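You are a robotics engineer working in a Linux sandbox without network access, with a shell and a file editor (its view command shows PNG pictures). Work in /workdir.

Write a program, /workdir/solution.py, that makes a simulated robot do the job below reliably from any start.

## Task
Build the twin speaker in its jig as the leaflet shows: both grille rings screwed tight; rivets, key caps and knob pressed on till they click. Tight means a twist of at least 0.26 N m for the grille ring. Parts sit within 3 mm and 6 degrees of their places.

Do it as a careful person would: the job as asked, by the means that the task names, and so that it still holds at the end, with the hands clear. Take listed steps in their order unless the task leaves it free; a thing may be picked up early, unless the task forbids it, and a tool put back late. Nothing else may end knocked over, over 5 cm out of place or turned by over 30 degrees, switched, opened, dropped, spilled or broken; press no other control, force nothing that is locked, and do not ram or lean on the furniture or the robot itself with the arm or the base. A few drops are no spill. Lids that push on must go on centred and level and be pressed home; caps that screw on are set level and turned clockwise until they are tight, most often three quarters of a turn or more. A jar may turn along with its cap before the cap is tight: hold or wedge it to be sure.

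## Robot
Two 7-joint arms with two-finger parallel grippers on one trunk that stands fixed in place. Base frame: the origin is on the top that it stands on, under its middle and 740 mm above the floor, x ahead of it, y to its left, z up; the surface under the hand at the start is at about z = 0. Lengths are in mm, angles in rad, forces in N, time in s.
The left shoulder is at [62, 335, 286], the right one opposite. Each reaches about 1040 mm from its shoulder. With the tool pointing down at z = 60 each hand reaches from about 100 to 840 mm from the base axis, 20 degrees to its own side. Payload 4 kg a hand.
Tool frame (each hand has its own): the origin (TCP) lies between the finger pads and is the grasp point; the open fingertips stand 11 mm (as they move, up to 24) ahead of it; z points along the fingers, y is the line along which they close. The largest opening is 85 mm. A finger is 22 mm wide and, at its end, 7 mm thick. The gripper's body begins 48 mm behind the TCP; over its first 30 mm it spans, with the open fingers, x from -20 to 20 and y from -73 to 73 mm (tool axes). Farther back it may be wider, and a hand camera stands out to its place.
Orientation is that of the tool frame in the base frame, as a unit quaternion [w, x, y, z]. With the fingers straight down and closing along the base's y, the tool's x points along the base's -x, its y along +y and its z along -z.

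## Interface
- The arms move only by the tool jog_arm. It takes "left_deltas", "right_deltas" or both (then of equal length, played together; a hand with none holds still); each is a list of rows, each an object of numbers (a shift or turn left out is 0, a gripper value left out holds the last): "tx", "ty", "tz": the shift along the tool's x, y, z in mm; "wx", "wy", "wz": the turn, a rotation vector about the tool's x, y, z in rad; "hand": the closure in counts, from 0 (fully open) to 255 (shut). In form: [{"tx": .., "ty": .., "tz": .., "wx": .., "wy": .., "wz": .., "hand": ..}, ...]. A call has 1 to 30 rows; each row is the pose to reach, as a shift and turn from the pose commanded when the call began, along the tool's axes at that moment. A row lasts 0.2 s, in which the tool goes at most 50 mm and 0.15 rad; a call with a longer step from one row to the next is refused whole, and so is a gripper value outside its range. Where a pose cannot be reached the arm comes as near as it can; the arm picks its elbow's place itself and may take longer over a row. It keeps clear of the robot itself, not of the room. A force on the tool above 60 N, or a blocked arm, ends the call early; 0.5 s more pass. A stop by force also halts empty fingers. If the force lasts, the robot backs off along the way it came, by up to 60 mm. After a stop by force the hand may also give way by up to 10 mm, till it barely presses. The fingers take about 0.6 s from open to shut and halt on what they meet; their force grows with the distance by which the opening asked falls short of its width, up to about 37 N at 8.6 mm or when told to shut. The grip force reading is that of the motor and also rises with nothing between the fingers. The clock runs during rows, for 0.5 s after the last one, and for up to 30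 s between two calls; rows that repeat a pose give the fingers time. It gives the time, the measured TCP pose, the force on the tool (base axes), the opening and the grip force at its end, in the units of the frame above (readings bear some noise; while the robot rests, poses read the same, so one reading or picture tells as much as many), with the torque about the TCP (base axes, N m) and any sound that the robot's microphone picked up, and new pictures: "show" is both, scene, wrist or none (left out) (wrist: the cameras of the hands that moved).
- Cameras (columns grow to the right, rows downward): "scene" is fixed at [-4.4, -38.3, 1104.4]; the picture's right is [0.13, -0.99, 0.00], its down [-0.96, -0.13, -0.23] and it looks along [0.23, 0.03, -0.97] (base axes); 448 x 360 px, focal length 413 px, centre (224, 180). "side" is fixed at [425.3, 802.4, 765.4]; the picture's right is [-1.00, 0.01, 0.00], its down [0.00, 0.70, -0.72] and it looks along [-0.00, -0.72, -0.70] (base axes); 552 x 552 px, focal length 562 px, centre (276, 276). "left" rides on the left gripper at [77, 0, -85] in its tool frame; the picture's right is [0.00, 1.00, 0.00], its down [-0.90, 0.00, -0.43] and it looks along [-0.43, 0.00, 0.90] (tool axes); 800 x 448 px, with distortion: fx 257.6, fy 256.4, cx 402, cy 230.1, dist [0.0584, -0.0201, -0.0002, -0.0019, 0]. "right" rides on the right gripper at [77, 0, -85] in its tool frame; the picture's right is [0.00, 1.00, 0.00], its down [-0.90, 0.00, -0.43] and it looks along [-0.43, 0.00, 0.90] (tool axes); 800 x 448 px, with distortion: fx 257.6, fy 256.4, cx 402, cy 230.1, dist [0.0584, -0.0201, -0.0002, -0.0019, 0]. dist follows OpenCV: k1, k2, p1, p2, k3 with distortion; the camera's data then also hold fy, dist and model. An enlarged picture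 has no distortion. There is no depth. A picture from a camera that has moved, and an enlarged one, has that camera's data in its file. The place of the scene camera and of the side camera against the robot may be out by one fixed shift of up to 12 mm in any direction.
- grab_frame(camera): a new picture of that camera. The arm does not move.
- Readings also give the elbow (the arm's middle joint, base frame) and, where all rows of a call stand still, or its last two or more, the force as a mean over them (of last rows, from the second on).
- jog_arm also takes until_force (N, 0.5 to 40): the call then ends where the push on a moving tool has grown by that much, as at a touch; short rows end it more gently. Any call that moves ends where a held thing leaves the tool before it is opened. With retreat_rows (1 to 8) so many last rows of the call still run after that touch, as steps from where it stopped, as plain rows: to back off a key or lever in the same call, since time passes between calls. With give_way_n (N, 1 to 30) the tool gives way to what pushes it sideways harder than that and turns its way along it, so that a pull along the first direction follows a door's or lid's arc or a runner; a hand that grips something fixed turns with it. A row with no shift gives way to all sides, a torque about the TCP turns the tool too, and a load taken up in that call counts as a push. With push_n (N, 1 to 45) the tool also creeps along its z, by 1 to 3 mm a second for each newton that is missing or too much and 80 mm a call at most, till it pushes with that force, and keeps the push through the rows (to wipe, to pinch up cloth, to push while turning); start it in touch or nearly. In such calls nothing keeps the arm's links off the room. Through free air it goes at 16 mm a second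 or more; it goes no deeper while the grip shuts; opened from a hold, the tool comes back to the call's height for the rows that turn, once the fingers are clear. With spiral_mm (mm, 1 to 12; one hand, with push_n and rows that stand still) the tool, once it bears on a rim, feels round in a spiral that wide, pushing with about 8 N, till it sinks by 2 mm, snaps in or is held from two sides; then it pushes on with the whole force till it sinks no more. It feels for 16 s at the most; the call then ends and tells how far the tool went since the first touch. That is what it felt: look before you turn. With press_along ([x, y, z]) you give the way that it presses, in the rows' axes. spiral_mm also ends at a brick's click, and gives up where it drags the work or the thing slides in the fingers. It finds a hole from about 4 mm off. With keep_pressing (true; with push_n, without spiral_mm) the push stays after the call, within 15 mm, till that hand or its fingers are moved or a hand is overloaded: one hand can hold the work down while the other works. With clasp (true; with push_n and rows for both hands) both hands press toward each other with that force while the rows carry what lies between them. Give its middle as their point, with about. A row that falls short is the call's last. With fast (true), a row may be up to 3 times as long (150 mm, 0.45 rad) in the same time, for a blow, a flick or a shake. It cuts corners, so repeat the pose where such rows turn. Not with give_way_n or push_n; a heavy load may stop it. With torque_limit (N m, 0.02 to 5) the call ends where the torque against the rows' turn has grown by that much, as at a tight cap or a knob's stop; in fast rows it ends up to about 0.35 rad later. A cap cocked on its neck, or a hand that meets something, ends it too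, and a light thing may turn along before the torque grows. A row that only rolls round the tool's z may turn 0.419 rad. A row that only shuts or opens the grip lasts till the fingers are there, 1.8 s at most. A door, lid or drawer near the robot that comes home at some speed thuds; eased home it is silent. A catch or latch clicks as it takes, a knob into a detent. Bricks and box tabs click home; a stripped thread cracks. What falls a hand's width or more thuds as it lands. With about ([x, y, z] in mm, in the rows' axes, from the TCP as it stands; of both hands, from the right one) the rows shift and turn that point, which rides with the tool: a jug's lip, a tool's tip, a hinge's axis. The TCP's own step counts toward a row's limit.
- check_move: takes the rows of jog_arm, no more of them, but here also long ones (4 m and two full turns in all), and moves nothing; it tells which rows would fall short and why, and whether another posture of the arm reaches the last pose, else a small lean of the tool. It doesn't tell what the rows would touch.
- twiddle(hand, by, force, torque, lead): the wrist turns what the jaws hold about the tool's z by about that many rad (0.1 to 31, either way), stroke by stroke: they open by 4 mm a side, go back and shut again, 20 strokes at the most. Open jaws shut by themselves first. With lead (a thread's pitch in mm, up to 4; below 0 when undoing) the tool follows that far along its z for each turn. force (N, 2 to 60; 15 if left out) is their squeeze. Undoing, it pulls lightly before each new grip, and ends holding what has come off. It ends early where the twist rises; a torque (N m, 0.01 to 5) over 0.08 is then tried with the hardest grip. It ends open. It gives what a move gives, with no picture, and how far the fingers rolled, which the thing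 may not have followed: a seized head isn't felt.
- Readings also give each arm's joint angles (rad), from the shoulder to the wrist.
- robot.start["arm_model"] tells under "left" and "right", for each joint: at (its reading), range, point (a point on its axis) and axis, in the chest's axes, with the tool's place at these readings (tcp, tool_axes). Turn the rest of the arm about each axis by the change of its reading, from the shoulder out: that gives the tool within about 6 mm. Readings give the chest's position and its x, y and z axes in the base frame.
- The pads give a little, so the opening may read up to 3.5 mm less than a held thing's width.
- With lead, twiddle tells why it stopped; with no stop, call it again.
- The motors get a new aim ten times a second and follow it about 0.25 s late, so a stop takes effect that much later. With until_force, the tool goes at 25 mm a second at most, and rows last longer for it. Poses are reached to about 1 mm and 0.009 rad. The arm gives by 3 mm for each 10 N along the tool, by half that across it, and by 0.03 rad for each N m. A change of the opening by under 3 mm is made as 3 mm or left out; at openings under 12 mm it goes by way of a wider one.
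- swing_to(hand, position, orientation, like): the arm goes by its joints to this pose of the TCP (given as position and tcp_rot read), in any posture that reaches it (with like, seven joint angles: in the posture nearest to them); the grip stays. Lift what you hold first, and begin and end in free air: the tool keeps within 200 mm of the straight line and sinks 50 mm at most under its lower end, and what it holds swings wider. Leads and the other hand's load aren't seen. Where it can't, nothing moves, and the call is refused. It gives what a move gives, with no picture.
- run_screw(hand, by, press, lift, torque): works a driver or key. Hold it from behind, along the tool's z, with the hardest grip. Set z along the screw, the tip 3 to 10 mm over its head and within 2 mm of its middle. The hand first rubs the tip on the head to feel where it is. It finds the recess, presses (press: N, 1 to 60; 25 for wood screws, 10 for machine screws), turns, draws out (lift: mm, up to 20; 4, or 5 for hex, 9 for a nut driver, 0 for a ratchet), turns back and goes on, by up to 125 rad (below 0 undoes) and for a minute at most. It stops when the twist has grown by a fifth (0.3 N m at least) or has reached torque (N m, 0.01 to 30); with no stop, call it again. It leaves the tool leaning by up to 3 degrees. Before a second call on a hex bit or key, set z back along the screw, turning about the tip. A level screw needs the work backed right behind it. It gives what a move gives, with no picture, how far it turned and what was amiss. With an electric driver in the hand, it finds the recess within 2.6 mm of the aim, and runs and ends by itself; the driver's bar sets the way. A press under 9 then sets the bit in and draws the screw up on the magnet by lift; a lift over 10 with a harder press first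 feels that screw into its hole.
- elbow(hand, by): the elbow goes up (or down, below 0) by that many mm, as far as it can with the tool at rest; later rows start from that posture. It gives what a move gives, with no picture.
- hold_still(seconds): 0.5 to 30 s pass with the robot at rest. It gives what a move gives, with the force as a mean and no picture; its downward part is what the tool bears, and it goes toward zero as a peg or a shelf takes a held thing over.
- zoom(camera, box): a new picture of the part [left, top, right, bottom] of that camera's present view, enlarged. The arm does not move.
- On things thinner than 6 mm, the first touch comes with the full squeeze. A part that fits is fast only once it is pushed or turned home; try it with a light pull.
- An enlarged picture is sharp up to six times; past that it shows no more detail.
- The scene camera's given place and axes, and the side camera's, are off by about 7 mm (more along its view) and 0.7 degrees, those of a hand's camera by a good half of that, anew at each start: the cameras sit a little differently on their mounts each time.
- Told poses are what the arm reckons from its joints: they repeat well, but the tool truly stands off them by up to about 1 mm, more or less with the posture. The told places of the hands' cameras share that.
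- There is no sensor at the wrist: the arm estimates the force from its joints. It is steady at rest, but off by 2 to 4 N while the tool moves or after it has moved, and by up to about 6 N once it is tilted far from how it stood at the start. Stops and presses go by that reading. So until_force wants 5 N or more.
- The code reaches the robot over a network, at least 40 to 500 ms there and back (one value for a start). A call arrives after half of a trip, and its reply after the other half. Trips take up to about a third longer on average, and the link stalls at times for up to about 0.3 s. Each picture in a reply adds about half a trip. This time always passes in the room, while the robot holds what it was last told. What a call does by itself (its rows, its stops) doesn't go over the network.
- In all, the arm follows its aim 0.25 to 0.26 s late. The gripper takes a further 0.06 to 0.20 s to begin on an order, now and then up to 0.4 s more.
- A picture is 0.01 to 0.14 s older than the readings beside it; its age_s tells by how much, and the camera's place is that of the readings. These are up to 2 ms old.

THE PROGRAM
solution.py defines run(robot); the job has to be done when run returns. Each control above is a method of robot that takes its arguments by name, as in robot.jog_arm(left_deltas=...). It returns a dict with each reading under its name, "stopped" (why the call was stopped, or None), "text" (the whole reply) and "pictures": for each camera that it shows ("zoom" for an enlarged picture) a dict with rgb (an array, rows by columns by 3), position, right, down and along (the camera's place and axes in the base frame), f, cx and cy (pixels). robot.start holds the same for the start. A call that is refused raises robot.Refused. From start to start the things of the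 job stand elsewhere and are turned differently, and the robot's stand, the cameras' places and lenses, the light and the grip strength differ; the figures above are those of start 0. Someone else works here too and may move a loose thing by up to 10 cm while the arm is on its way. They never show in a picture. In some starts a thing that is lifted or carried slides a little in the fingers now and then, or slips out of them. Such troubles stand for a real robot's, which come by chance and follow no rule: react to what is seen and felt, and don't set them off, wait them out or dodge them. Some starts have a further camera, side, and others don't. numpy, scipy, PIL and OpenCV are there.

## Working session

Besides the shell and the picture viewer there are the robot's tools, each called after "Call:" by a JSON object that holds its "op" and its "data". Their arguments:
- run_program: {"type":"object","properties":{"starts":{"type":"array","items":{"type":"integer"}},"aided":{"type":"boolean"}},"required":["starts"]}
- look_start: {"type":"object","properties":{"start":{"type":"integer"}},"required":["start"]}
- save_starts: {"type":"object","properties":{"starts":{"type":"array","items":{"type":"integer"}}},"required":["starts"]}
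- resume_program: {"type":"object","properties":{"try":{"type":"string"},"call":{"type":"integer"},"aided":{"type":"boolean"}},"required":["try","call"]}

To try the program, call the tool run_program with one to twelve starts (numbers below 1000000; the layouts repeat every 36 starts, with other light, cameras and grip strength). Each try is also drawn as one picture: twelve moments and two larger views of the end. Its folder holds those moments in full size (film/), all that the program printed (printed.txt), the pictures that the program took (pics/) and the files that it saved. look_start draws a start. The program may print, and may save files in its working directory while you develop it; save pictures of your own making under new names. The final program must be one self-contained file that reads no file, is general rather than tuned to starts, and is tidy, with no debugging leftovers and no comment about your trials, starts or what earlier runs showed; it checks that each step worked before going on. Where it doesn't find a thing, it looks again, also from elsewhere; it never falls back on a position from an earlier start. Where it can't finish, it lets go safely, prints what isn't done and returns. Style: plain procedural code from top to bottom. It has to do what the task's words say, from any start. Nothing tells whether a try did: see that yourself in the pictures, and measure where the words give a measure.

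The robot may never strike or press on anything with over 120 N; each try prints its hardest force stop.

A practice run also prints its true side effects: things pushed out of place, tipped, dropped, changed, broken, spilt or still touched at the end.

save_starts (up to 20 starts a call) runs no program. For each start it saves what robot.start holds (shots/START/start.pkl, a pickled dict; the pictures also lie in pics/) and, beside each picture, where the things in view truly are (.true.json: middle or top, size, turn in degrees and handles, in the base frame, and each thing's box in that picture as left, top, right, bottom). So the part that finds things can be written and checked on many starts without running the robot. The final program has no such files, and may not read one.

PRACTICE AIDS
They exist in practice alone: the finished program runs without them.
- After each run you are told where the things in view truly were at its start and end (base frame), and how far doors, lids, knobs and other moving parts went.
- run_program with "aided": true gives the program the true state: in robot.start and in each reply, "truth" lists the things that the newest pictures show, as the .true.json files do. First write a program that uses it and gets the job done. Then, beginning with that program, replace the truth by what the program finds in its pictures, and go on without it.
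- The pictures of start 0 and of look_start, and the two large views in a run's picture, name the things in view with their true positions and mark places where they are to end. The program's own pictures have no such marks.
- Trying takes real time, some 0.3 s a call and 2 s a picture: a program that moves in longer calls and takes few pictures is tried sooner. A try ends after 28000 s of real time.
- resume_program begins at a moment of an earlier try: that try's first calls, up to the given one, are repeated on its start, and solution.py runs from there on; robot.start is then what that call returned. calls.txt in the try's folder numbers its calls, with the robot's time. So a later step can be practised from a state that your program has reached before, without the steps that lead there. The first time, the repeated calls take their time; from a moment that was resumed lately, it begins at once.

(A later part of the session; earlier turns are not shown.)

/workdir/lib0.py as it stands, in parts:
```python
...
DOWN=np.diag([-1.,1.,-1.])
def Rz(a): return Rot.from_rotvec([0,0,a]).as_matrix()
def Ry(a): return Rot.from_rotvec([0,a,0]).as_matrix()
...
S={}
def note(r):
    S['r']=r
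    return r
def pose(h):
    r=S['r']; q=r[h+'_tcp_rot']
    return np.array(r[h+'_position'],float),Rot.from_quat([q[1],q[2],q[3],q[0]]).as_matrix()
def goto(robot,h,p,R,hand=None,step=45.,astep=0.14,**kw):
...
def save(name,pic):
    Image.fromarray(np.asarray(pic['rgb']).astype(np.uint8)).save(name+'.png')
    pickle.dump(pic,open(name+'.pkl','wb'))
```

View /workdir/runs/004_start0/film.png

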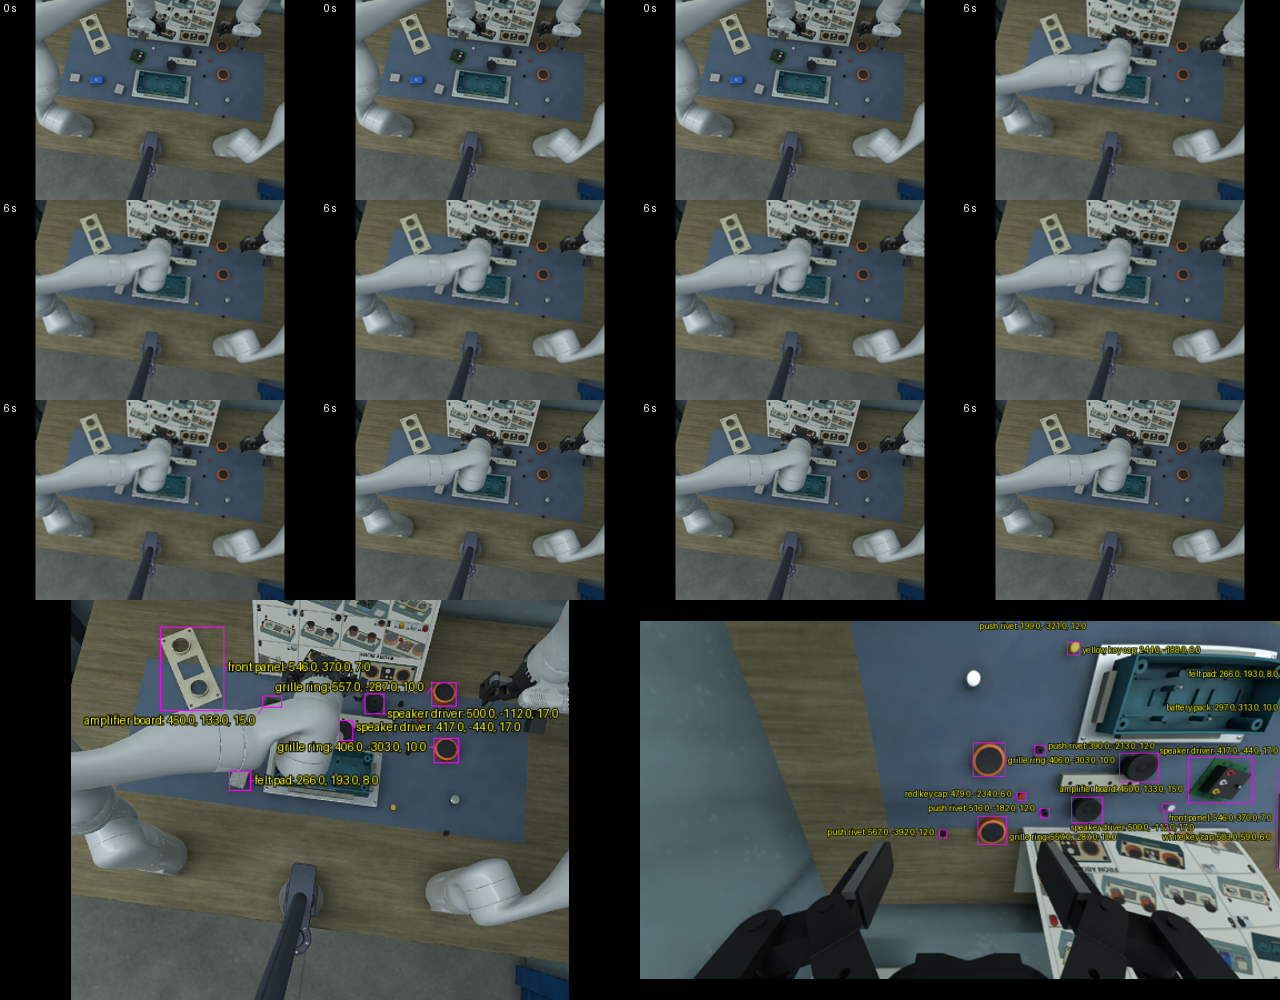

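```bash
cd /workdir; python3 -c "
from PIL import Image
M=Image.new('RGB',(1600,896))
for i,n in enumerate(['leaf','leafz','leafz2']): M.paste(Image.open(f'runs/004_start0/{n}.png').rotate(180),((i%2)*800,(i//2)*448))
M.save('v/a.png')"; grep -n "allow" -A3 runs/004_start0/printed.txt | head -3
```

```text
19:right joints allow a turn about the tool's z of: [6.109, -1.047]
20-chest position: [-0.2, 0.2, 285.9]
21-chest axes: [[1.0, 0.0, 0.0], [0.0, 1.0, 0.0], [0.0, 0.0, 1.0]]
```

View /workdir/v/a.png

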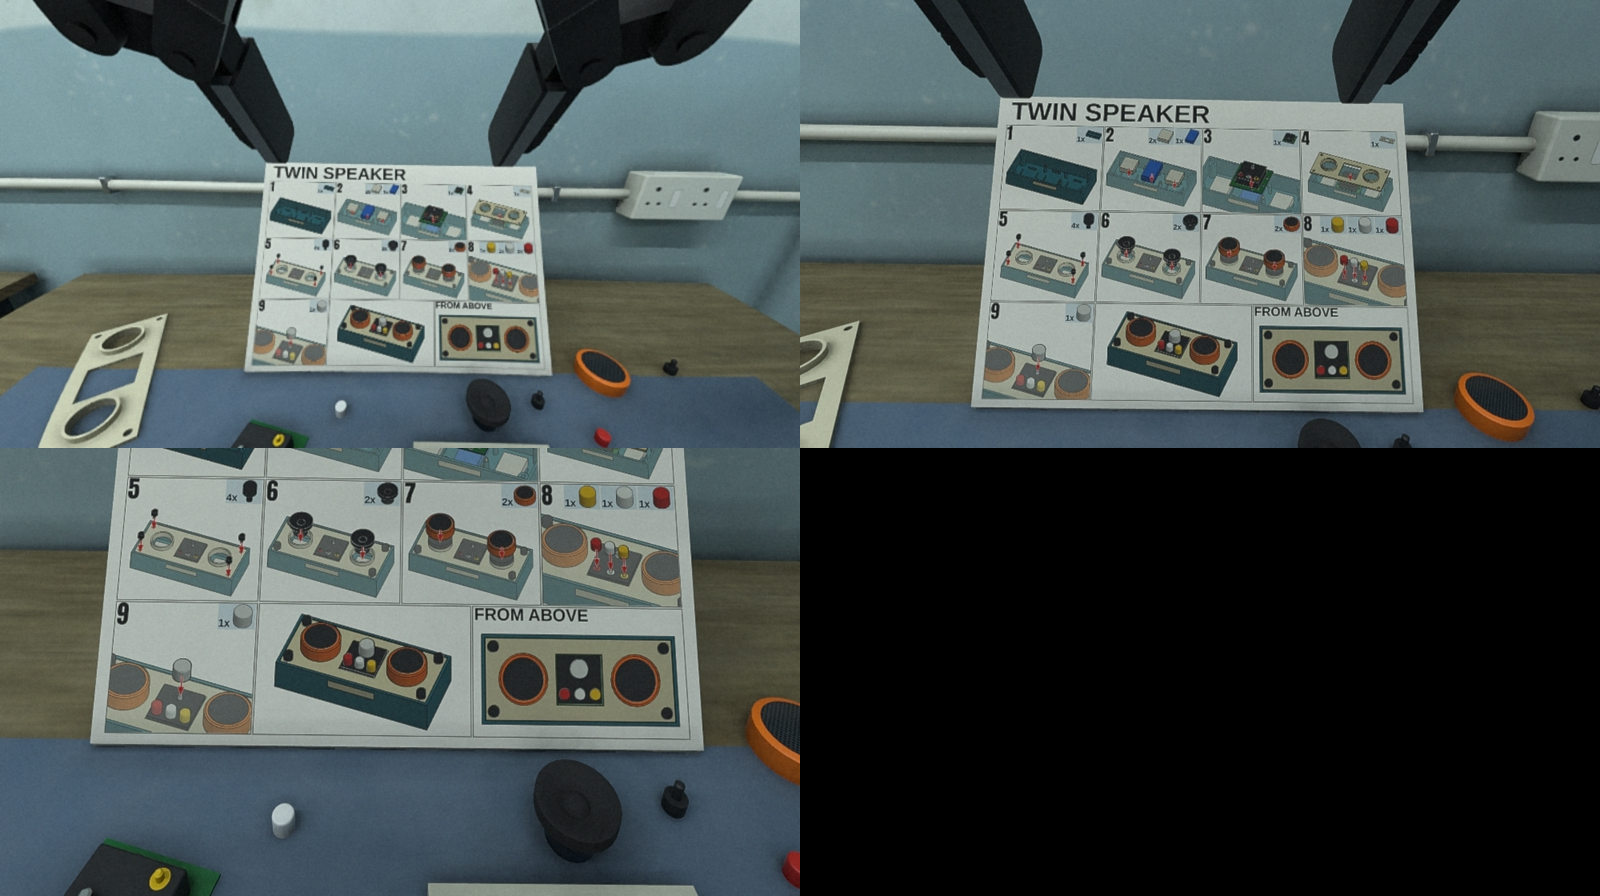

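```bash
cd /workdir; cat >> lib0.py <<'E'
def project(pic,P):
    d=np.asarray(P,float)-pic['position']
    x,y,z=d@pic['right'],d@pic['down'],d@pic['along']
    x,y=x/z,y/z
    if 'dist' in pic:
        k1,k2,p1,p2,k3=pic['dist']; r2=x*x+y*y
        g=1+k1*r2+k2*r2*r2+k3*r2**3
        x,y=x*g+2*p1*x*y+p2*(r2+2*x*x),y*g+p1*(r2+2*y*y)+2*p2*x*y
    return np.stack([pic['cx']+pic['f']*x,pic['cy']+pic.get('fy',pic['f'])*y],-1)
def campic(h):
    p,R=pose(h)
    return dict(position=p+R@[77,0,-85],right=R@[0,1,0],down=R@[-.9026,0,-.4305],along=R@[-.4305,0,.9026],f=257.6,fy=256.4,cx=402,cy=230.1,dist=[0.0584,-0.0201,-0.0002,-0.0019,0])
def zoomat(robot,h,P,k,name=None):
    u,v=project(campic(h),P)
    w,hh=400/k,224/k
    u=min(max(u,w),800-w); v=min(max(v,hh),448-hh)
    r=robot.zoom(camera=h,box=[float(u-w),float(v-hh),float(u+w),float(v+hh)])
    if name: save(name,r['pictures']['zoom'])
    return r['pictures']['zoom']
E
cat lib0.py > solution.py; cat >> solution.py <<'E'
def run(robot):
    note(robot.start)
    r=goto(robot,'right',[400,-350,300],DOWN)
    r=goto(robot,'left',[400,0,330],Ry(-0.75)@DOWN)
    k=0
    for (u,v) in [(335,210),(465,210),(335,270),(465,270),(330,335),(460,335)]:
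        u,v=800-u,448-v
        r=robot.zoom(camera='left',box=[u-75,v-42,u+75,v+42]); save(f'L{k}',r['pictures']['zoom']); k+=1
    r=goto(robot,'left',[330,0,170],Ry(0.3)@DOWN)
    r=goto(robot,'left',[250,0,170],Ry(0.44)@DOWN)
    save('box0',robot.grab_frame(camera='left')['pictures']['left'])
    zoomat(robot,'left',[320,0,20],2.2,'box1')
    zoomat(robot,'left',[320,60,20],4,'box2')
    zoomat(robot,'left',[320,-60,20],4,'box3')
    r=goto(robot,'left',[250,0,130],DOWN)
    zoomat(robot,'left',[320,0,20],1.8,'box4')
    r=goto(robot,'left',[420,133,110],DOWN)
    zoomat(robot,'left',[450,133,15],4,'board1')
    r=goto(robot,'left',[390,133,140],Ry(.44)@DOWN)
    zoomat(robot,'left',[450,133,15],4,'board2')
    r=goto(robot,'left',[480,370,140],Ry(.44)@DOWN)
    zoomat(robot,'left',[546,370,15],1.5,'panel1')
    r=goto(robot,'left',[440,370,90],DOWN)
    zoomat(robot,'left',[546,370,15],2,'panel2')
    r=goto(robot,'left',[280,313,90],DOWN)
    zoomat(robot,'left',[297,313,10],3,'batt')
    zoomat(robot,'left',[294,420,10],3,'pad')
    r=goto(robot,'left',[300,313,250],DOWN)
    r=goto(robot,'right',[400,-250,110],Ry(-.5)@DOWN)
    r=goto(robot,'right',[380,-230,60],Ry(-.5)@DOWN)
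    save('r0',robot.grab_frame(camera='right')['pictures']['right'])
    zoomat(robot,'right',[500,-112,17],6,'driver')
    zoomat(robot,'right',[516,-182,12],6,'rivet')
    zoomat(robot,'right',[479,-234,6],6,'cap')
    zoomat(robot,'right',[557,-287,10],6,'ring')
    zoomat(robot,'right',[390,-213,12],6,'rivet2')
    zoomat(robot,'right',[440,-100,12],3,'strip')
E
```

```text
(no output)
```

Call:
{"op": "run_program", "data": {"starts": [0]}}

```text
start 0: the program ran to its end; ended at 44 s after 37 calls; force stops 0; side effects: none; picture: runs/005_start0/film.png
truly, at the start (base frame, mm): battery pack middle [297.0, 313.0, 10.0], turned -171.0 degrees; felt pad middle [266.0, 193.0, 8.0], turned -100.0 degrees; felt pad middle [294.0, 420.0, 8.0], turned -179.0 degrees; amplifier board middle [450.0, 133.0, 15.0], turned -14.0 degrees; front panel middle [546.0, 370.0, 7.0], turned 32.0 degrees; speaker driver middle [417.0, -44.0, 17.0], turned -75.0 degrees; speaker driver middle [500.0, -112.0, 17.0], turned -98.0 degrees; grille ring middle [557.0, -287.0, 10.0], turned -39.0 degrees; grille ring middle [406.0, -303.0, 10.0], turned -127.0 degrees; push rivet middle [390.0, -213.0, 12.0], turned -45.0 degrees; push rivet middle [516.0, -182.0, 12.0], turned -54.0 degrees; push rivet middle [567.0, -392.0, 12.0], turned -92.0 degrees; push rivet middle [199.0, -321.0, 12.0], turned 57.0 degrees; red key cap middle [479.0, -234.0, 6.0], turned -27.0 degrees; white key cap middle [503.0, 59.0, 6.0], turned 39.0 degrees; yellow key cap middle [244.0, -188.0, 6.0], turned -67.0 degrees
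truly, at the end (base frame, mm): battery pack middle [297.0, 313.0, 10.0], turned -171.0 degrees; felt pad middle [266.0, 193.0, 8.0], turned -100.0 degrees; felt pad middle [294.0, 420.0, 8.0], turned -179.0 degrees; amplifier board middle [450.0, 133.0, 15.0], turned -14.0 degrees; front panel middle [546.0, 370.0, 7.0], turned 32.0 degrees; speaker driver middle [417.0, -44.0, 17.0], turned -75.0 degrees; speaker driver middle [500.0, -112.0, 17.0], turned -98.0 degrees; grille ring middle [557.0, -287.0, 10.0], turned -39.0 degrees; grille ring middle [406.0, -303.0, 10.0], turned -127.0 degrees; push rivet middle [390.0, -213.0, 12.0], turned -45.0 degrees; push rivet middle [516.0, -182.0, 12.0], turned -54.0 degrees; push rivet middle [567.0, -392.0, 12.0], turned -92.0 degrees; push rivet middle [199.0, -321.0, 12.0], turned 57.0 degrees; red key cap middle [479.0, -234.0, 6.0], turned -27.0 degrees; white key cap middle [503.0, 59.0, 6.0], turned 39.0 degrees; yellow key cap middle [244.0, -188.0, 6.0], turned -67.0 degrees
```

```bash
cd /workdir; cat > mont.py <<'E'
import sys
from PIL import Image
# mont.py out cols scale rot files...
out,cols,scale,rot=sys.argv[1],int(sys.argv[2]),float(sys.argv[3]),int(sys.argv[4])
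ims=[Image.open(f).convert('RGB').rotate(rot,expand=True) for f in sys.argv[5:]]
ims=[i.resize((int(i.width*scale),int(i.height*scale)),Image.LANCZOS) for i in ims]
w=max(i.width for i in ims);h=max(i.height for i in ims)
M=Image.new('RGB',(w*cols,h*((len(ims)+cols-1)//cols)))
for k,i in enumerate(ims): M.paste(i,((k%cols)*w,(k//cols)*h))
M.save(out)
E
R=runs/005_start0; python3 mont.py v/a.png 2 1 180 $R/L[0-5].png;  python3 mont.py v/b.png 2 1 180 $R/box[0-4].png $R/board1.png; python3 mont.py v/c.png 2 1 180 $R/{board2,panel1,panel2,batt,pad,r0}.png; python3 mont.py v/d.png 2 1 180 $R/{driver,rivet,cap,ring,rivet2,strip}.png
```

```text
(no output)
```

View /workdir/v/a.png

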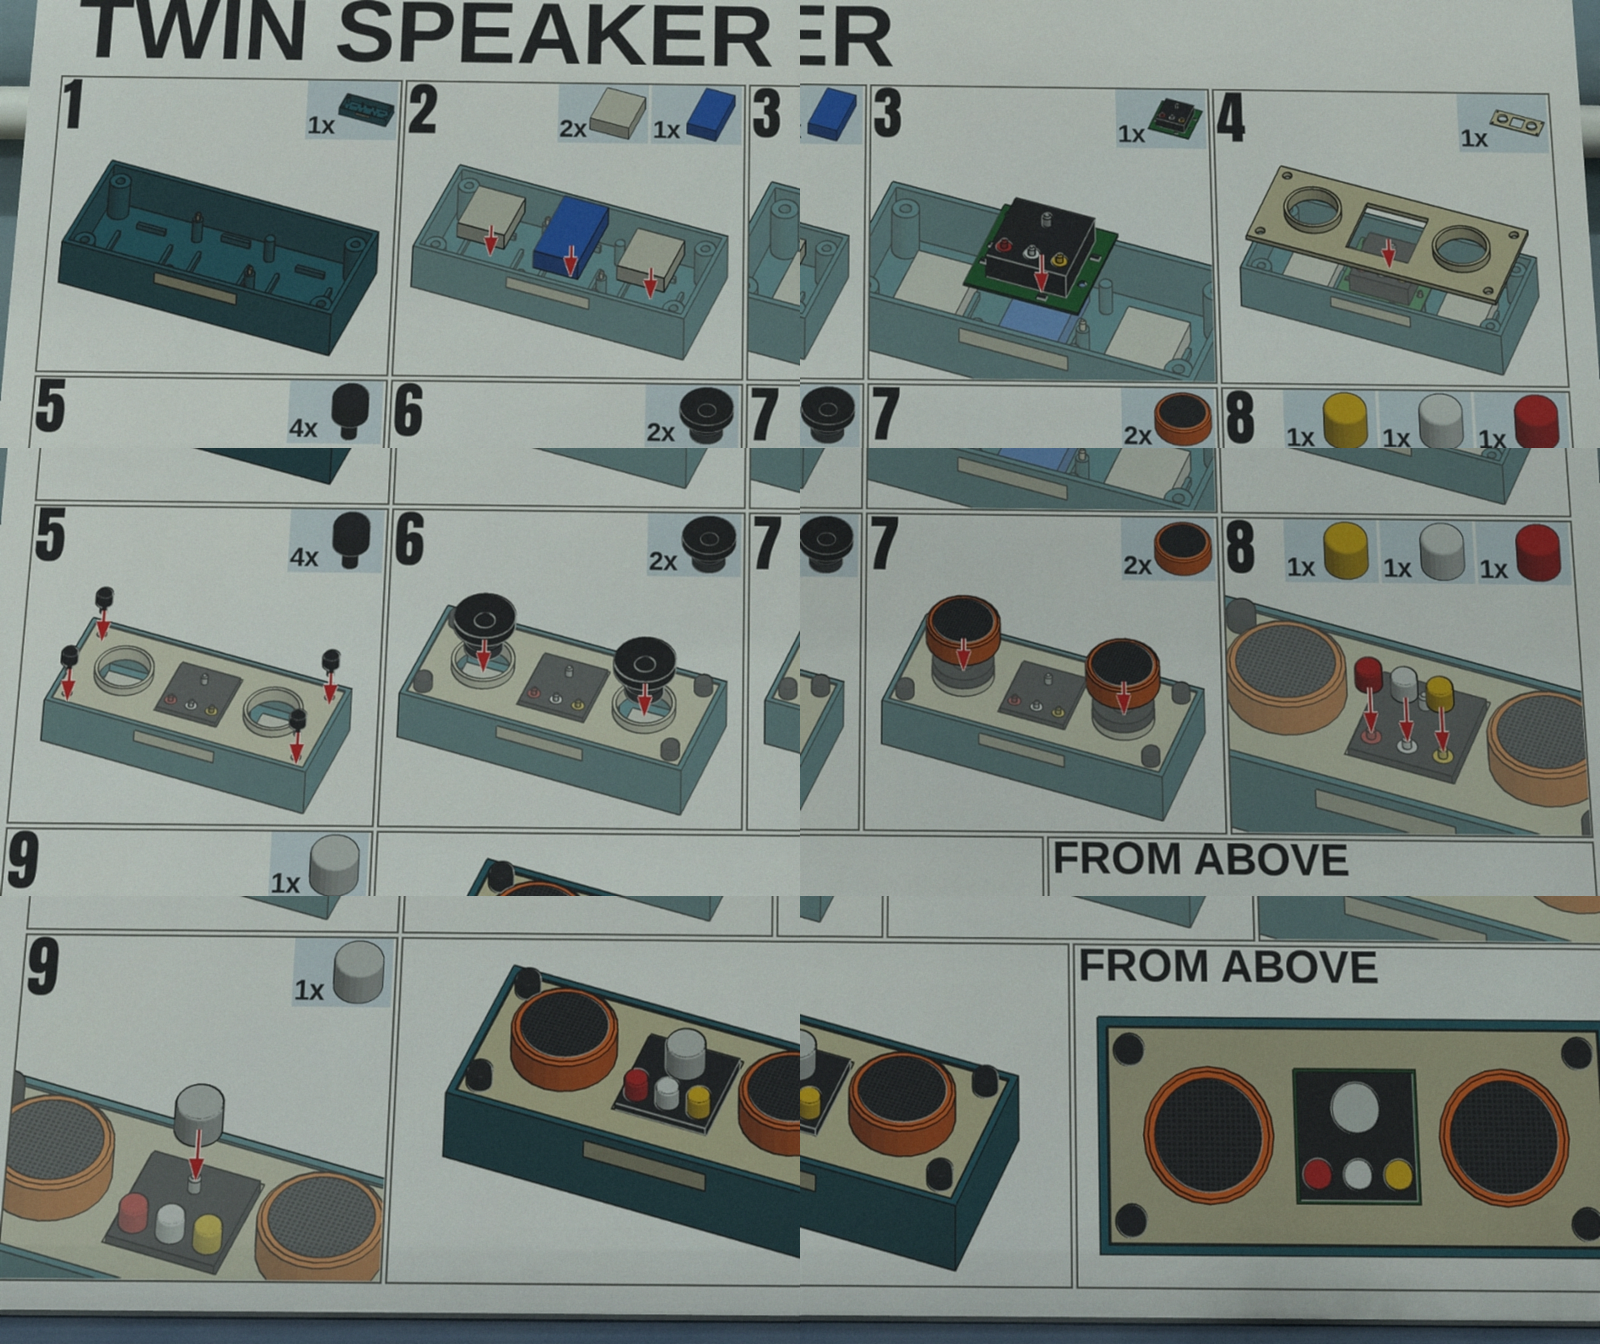

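View /workdir/v/b.png

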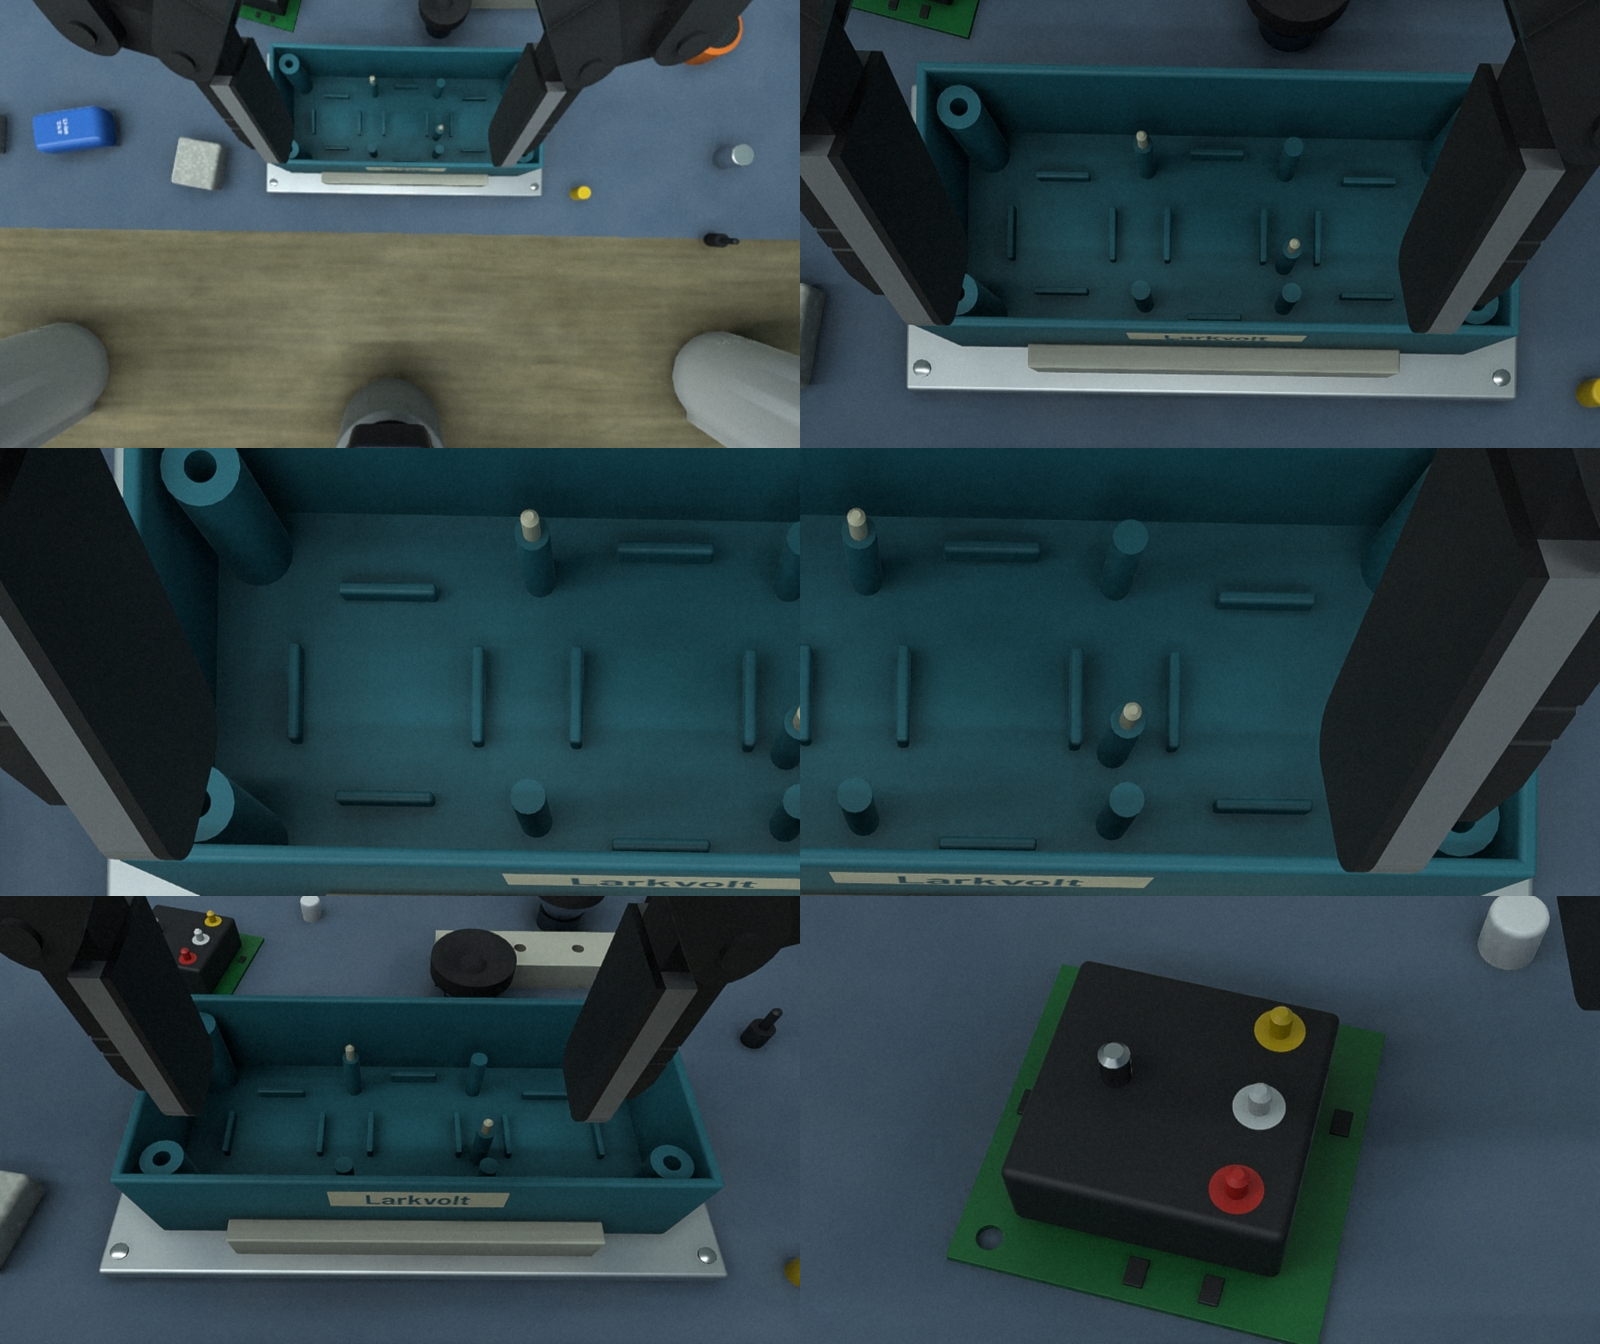

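View /workdir/v/c.png

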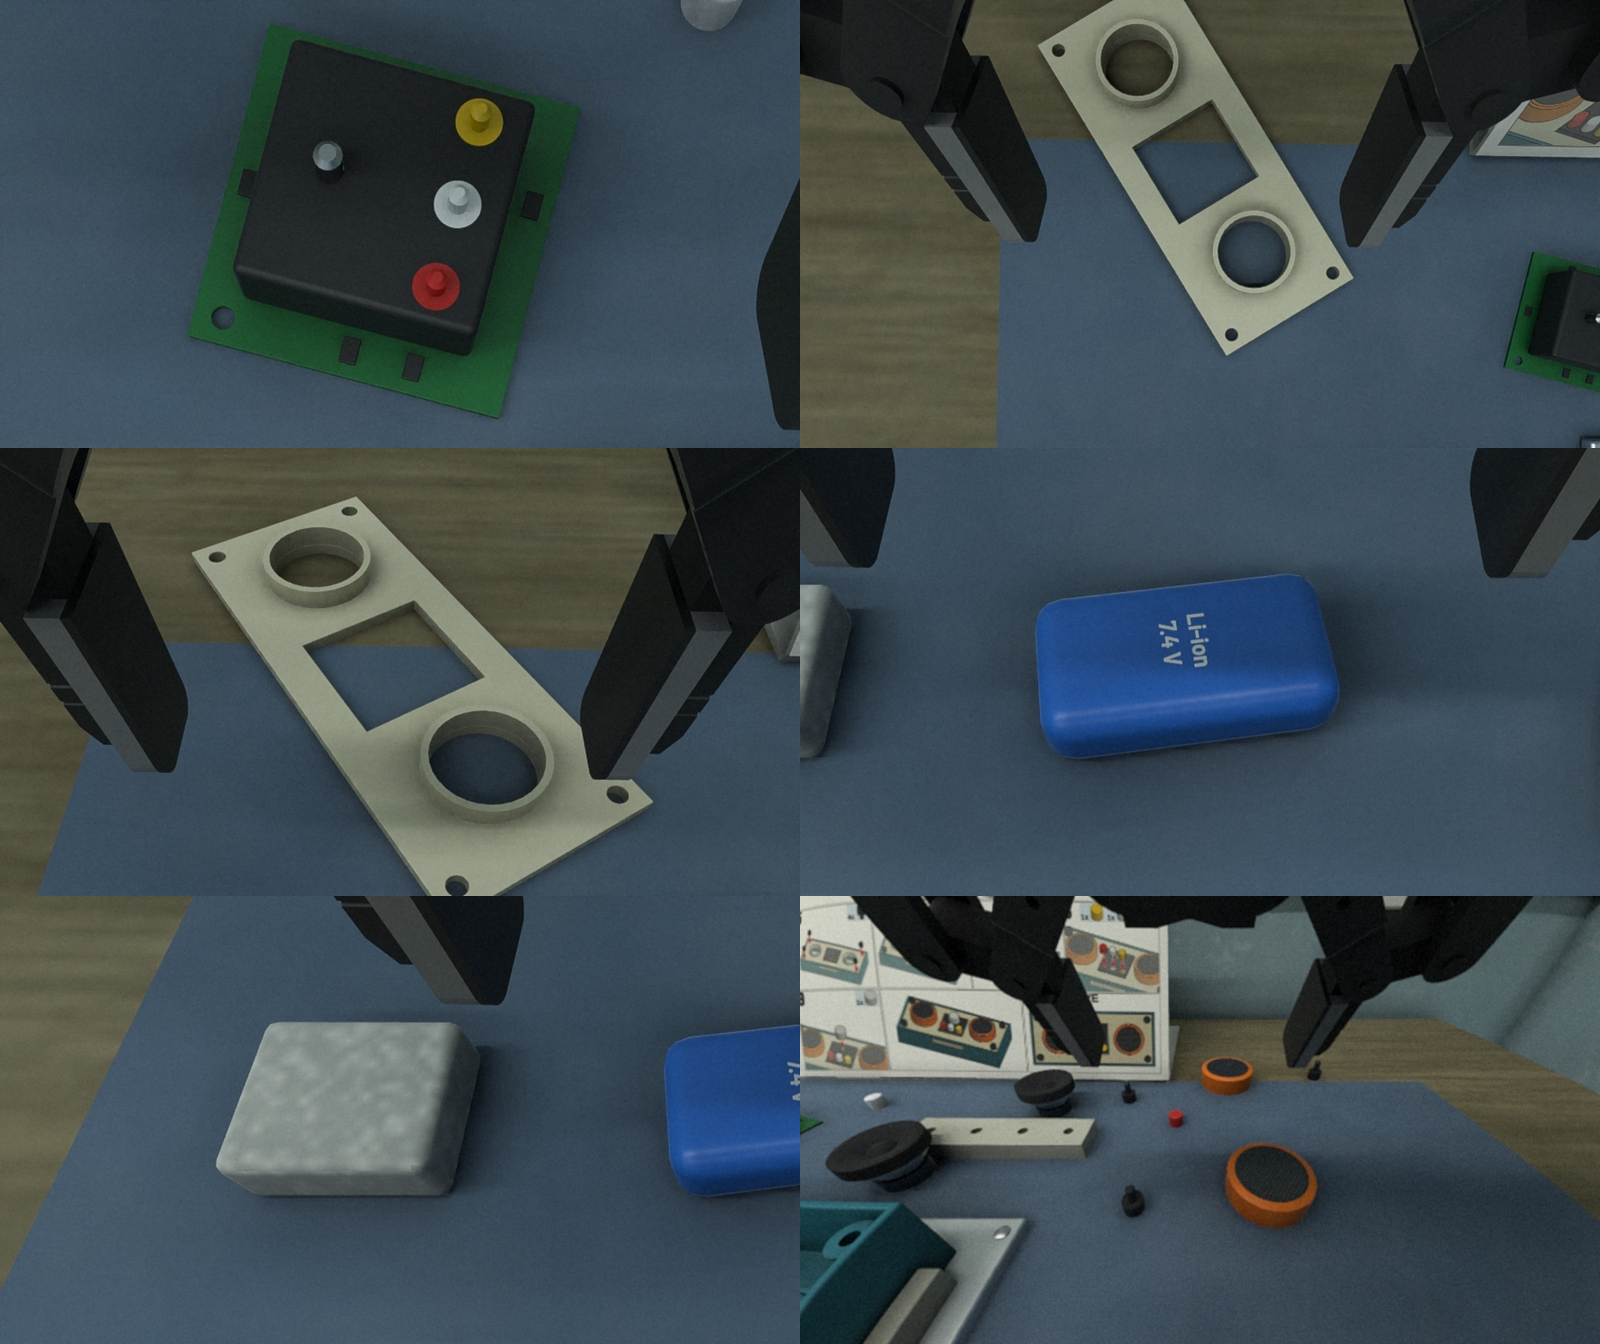

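View /workdir/v/d.png

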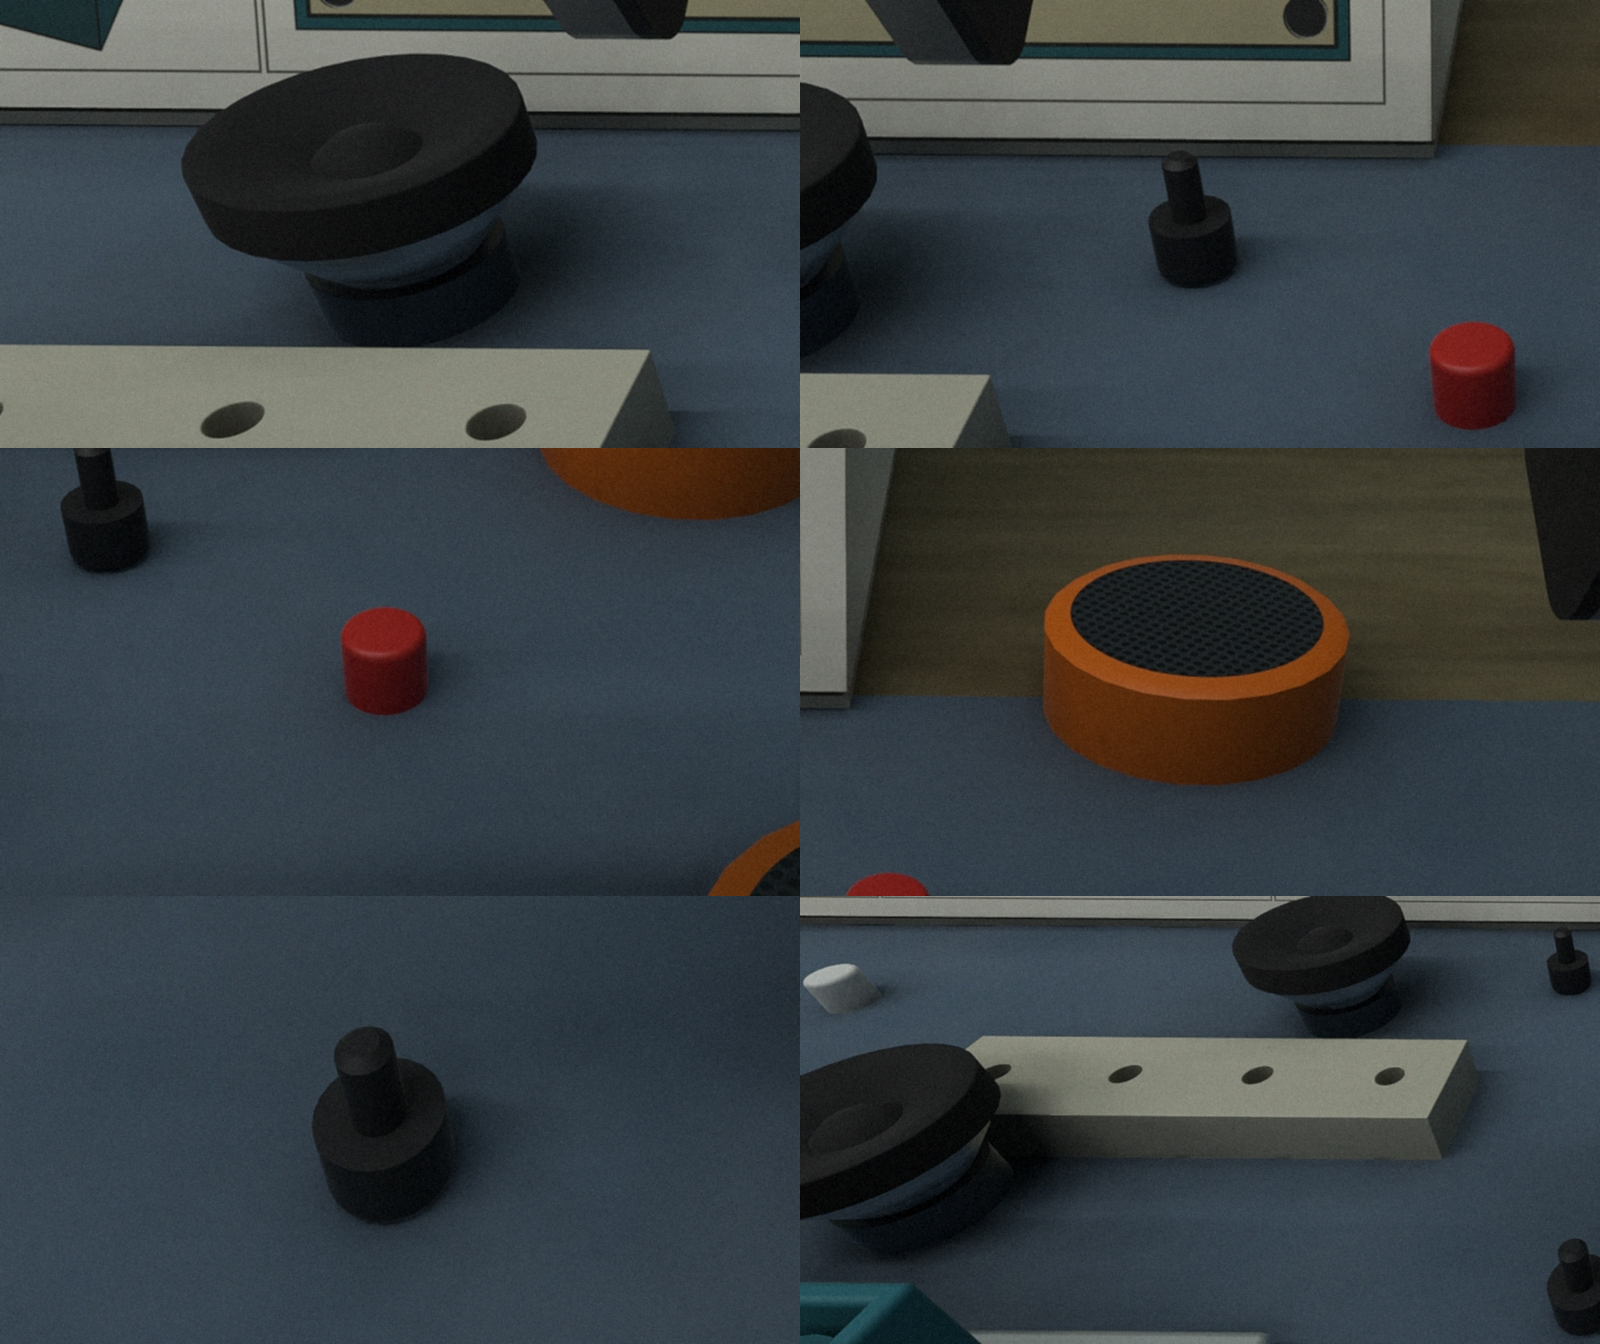

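```bash
cd /workdir
cat >> lib0.py <<'E'
YAW={'left':0.,'right':0.}
def go(robot,h,p,yaw,tilt=0.,hand=None,**kw):
    p=np.array(p,float)
    y0=YAW[h]
    n=int(np.ceil(abs(yaw-y0)/2.5))
    p0,R0=pose(h)
    for i in range(1,max(n,1)+1):
        s=i/max(n,1)
        r=goto(robot,h,p0+(p-p0)*s,Rz(y0+(yaw-y0)*s)@Ry(tilt)@DOWN,hand=hand,**kw)
    YAW[h]=yaw
    pp,RR=pose(h)
    print(h,'err',np.round(pp-p,2),np.round(Rot.from_matrix(RR@(Rz(yaw)@Ry(tilt)@DOWN).T).as_rotvec(),4),r[h+'_joint angles'],r['stopped'],r[h+'_contact_force'])
    return r
def view(robot,h,T,yaw,tilt,dist,k,name,hand=None):
    R=Rz(yaw)@Ry(tilt)@DOWN
    p=np.array(T,float)-R@(np.array([77,0,-85.])+dist*np.array([-.33,0,.944]))
    r=go(robot,h,p,yaw,tilt,hand)
    for j,kk in enumerate(k):
        u,v=project(campic(h),T); w,hh=400/kk,224/kk
        u=min(max(u,w),800-w); v=min(max(v,hh),448-hh)
        r=robot.zoom(camera=h,box=[float(u-w),float(v-hh),float(u+w),float(v+hh)])
        pic=r['pictures']['zoom']; pic['tool']=pose(h); pic['width']=S['r'][h+'_width']; pic['hand']=h; pic['q']=S['r'][h+'_joint angles']
        save(f'{name}_{j}',pic)
E
cat lib0.py > solution.py; cat >> solution.py <<'E'
def run(robot):
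    note(robot.start)
    t=time.time()
    H=[320,0,30]
    go(robot,'right',[400,-350,300],0)
    for h,s in (('left',1),('right',-1)):
        k=0
        for yaw,tilt,dist,zs in [(0,0,240,[1.05,2.4]),(0,.35,240,[2.4]),(0,-.45,260,[2.4]),(.8,0,240,[1.8]),(1.57,0,260,[1.6]),(1.57,-.4,260,[2.2]),(2.4,0,240,[1.8]),(3.14,0,240,[2.4]),(3.14,.35,240,[2.4]),(4.0,0,240,[1.8]),(4.71,0,260,[1.6])]:
            view(robot,h,H,yaw*s,tilt,dist,zs,f'h_{h}{k}'); k+=1
        if h=='left':
            for j,(yaw,tilt) in enumerate([(4.0,0),(3.0,0.3),(1.57,-.4),(0,-.4)]):
                view(robot,h,[450,133,15],yaw,tilt,200,[4],f'board{j}')
            for j,(yaw,tilt) in enumerate([(0.55,0),(2.12,0.3),(2.12,-.4),(3.7,0)]):
                view(robot,h,[546,370,5],yaw,tilt,220,[2],f'panel{j}')
            for j,(yaw,tilt) in enumerate([(3.14,-.4),(1.57,-.4),(0,0)]):
                view(robot,h,[297,313,10],yaw,tilt,200,[4],f'batt{j}')
                view(robot,h,[294,420,8],yaw,tilt,200,[4],f'pad{j}')
            go(robot,h,[400,350,300],0)
        else:
            for j,(yaw,tilt) in enumerate([(-3.14,0),(-1.57,-.5),(0,0)]):
                view(robot,h,[406,-303,10],yaw,tilt,200,[4],f'ring{j}')
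                view(robot,h,[390,-213,12],yaw,tilt,200,[6],f'rivet{j}')
                view(robot,h,[500,-112,17],yaw,tilt,220,[2,5],f'driver{j}')
                view(robot,h,[290,-345,9],yaw,tilt,200,[4],f'knob{j}')
                view(robot,h,[244,-188,6],yaw,tilt,200,[6],f'cap{j}')
    print('wall',time.time()-t)
E
```

```text
(no output)
```

Call:
{"op": "run_program", "data": {"starts": [0]}}

```text
start 0: the program ran to its end; ended at 153 s after 109 calls; force stops 0; side effects: none; picture: runs/006_start0/film.png
truly, at the start (base frame, mm): battery pack middle [297.0, 313.0, 10.0], turned -171.0 degrees; felt pad middle [266.0, 193.0, 8.0], turned -100.0 degrees; felt pad middle [294.0, 420.0, 8.0], turned -179.0 degrees; amplifier board middle [450.0, 133.0, 15.0], turned -14.0 degrees; front panel middle [546.0, 370.0, 7.0], turned 32.0 degrees; speaker driver middle [417.0, -44.0, 17.0], turned -75.0 degrees; speaker driver middle [500.0, -112.0, 17.0], turned -98.0 degrees; grille ring middle [557.0, -287.0, 10.0], turned -39.0 degrees; grille ring middle [406.0, -303.0, 10.0], turned -127.0 degrees; push rivet middle [390.0, -213.0, 12.0], turned -45.0 degrees; push rivet middle [516.0, -182.0, 12.0], turned -54.0 degrees; push rivet middle [567.0, -392.0, 12.0], turned -92.0 degrees; push rivet middle [199.0, -321.0, 12.0], turned 57.0 degrees; red key cap middle [479.0, -234.0, 6.0], turned -27.0 degrees; white key cap middle [503.0, 59.0, 6.0], turned 39.0 degrees; yellow key cap middle [244.0, -188.0, 6.0], turned -67.0 degrees
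truly, at the end (base frame, mm): battery pack middle [297.0, 313.0, 10.0], turned -171.0 degrees; felt pad middle [266.0, 193.0, 8.0], turned -100.0 degrees; felt pad middle [294.0, 420.0, 8.0], turned -179.0 degrees; amplifier board middle [450.0, 133.0, 15.0], turned -14.0 degrees; front panel middle [546.0, 370.0, 7.0], turned 32.0 degrees; speaker driver middle [417.0, -44.0, 17.0], turned -75.0 degrees; speaker driver middle [500.0, -112.0, 17.0], turned -98.0 degrees; grille ring middle [557.0, -287.0, 10.0], turned -39.0 degrees; grille ring middle [406.0, -303.0, 10.0], turned -127.0 degrees; push rivet middle [390.0, -213.0, 12.0], turned -45.0 degrees; push rivet middle [516.0, -182.0, 12.0], turned -54.0 degrees; push rivet middle [567.0, -392.0, 12.0], turned -92.0 degrees; push rivet middle [199.0, -321.0, 12.0], turned 57.0 degrees; red key cap middle [479.0, -234.0, 6.0], turned -27.0 degrees; white key cap middle [503.0, 59.0, 6.0], turned 39.0 degrees; yellow key cap middle [244.0, -188.0, 6.0], turned -67.0 degrees
339, 1.785, 0.185, 0.939, -0.335] None [0.6, 0.3, 0.5]
right err [-0.5   0.4   0.04] [0.     0.     0.0064] [0.785, 0.424, -0.155, 1.796, 0.08, 0.925, -0.967] None [-0.2, -0.8, 0.6]
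right err [ 0.57 -0.33 -0.13] [ 0.0007  0.0062 -0.0055] [1.351, 0.319, 0.133, 2.073, 0.456, 0.684, -1.578] None [0.2, -0.3, 1.6]
right err [-0.34  0.16 -0.06] [ 0.0002 -0.0045 -0.0018] [1.028, 0.412, 0.176, 1.813, -0.084, 0.922, -1.676] None [-0.7, -1.5, 1.4]
right err [-0.02 -0.   -0.04] [-0.      0.0028  0.0004] [1.143, 0.38, 0.347, 1.806, -0.154, 0.981, -2.299] None [0.0, -0.5, 1.5]
right err [ 0.5  -0.28 -0.1 ] [0.     0.     0.0084] [0.126, 0.37, 0.066, 2.147, -0.042, 0.627, -0.023] None [1.0, -0.2, 1.3]
right err [ 0.9   0.42 -0.1 ] [-0.004  -0.     -0.0076] [0.394, 0.372, 0.054, 2.131, -0.028, 0.639, -0.326] None [1.7, -2.9, 1.7]
right err [-0.1   0.91  1.22] [-0.002  -0.      0.0024] [0.497, 0.586, 0.051, 1.614, -0.031, 0.941, -0.431] None [0.7, -0.7, 2.5]
right err [ 0.1  -0.48 -2.  ] [ 0.006  -0.006   0.0024] [-0.002, 0.176, 0.094, 2.492, -0.047, 0.469, 0.141] None [-0.9, -1.7, 1.2]
right err [0.9  0.42 0.6 ] [0.002  0.004  0.0004] [0.613, 0.195, -0.068, 2.468, 0.017, 0.482, -0.695] None [-2.0, -1.6, 2.3]
right err [-0.47  0.09 -0.57] [-0.0061 -0.0004 -0.0022] [0.438, 0.595, -0.168, 1.957, 0.614, 1.002, 0.534] None [0.0, -0.2, 2.0]
right err [ 0.23 -0.71  0.33] [-0.0002 -0.0007 -0.0035] [0.597, 0.654, -0.218, 1.812, 0.531, 1.131, 0.435] None [-0.4, -0.8, 3.2]
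right err [-0.76  0.05  0.13] [0.0025 0.0034 0.0012] [0.661, 0.92, -0.213, 1.147, 0.499, 1.496, 0.607] None [-0.2, -1.2, 1.8]
right err [ 0.03 -0.51 -1.17] [ 0.0028 -0.0044  0.0047] [0.499, 0.431, -0.18, 2.344, 0.654, 0.813, 0.337] None [0.1, 1.0, 2.6]
right err [ 1.33 -0.51  0.53] [ 0.0015  0.0031 -0.006 ] [0.82, 0.576, -0.319, 2.051, 0.431, 1.056, 0.122] None [-0.3, 0.0, 2.6]
right err [ 0.6 -0.2  1.3] [ 0.004 -0.002  0.008] [-0.709, 0.754, -1.192, 2.051, 0.874, 0.972, 2.194] None [-1.2, -1.1, 0.4]
right err [-0.3  0.9 -1.2] [-0.01  -0.002 -0.006] [-0.417, 0.728, -1.145, 2.044, 0.848, 0.956, 1.944] None [0.3, -0.9, 1.9]
right err [-0.6   0.2  -0.28] [ 0.002  0.006 -0.004] [-0.122, 0.881, -1.072, 1.559, 0.806, 1.203, 2.035] None [0.2, -0.1, 1.4]
right err [ 2.  -0.7 -0.9] [ 0.002 -0.004  0.004] [-1.031, 0.606, -1.34, 2.393, 0.876, 0.805, 2.194] None [0.8, -0.7, 0.9]
right err [-0.1  0.5  0.2] [-0.004 -0.006  0.002] [-0.271, 0.504, -1.199, 2.402, 0.784, 0.703, 1.614] None [0.7, -1.9, 1.2]
wall 179.04810285568237
```

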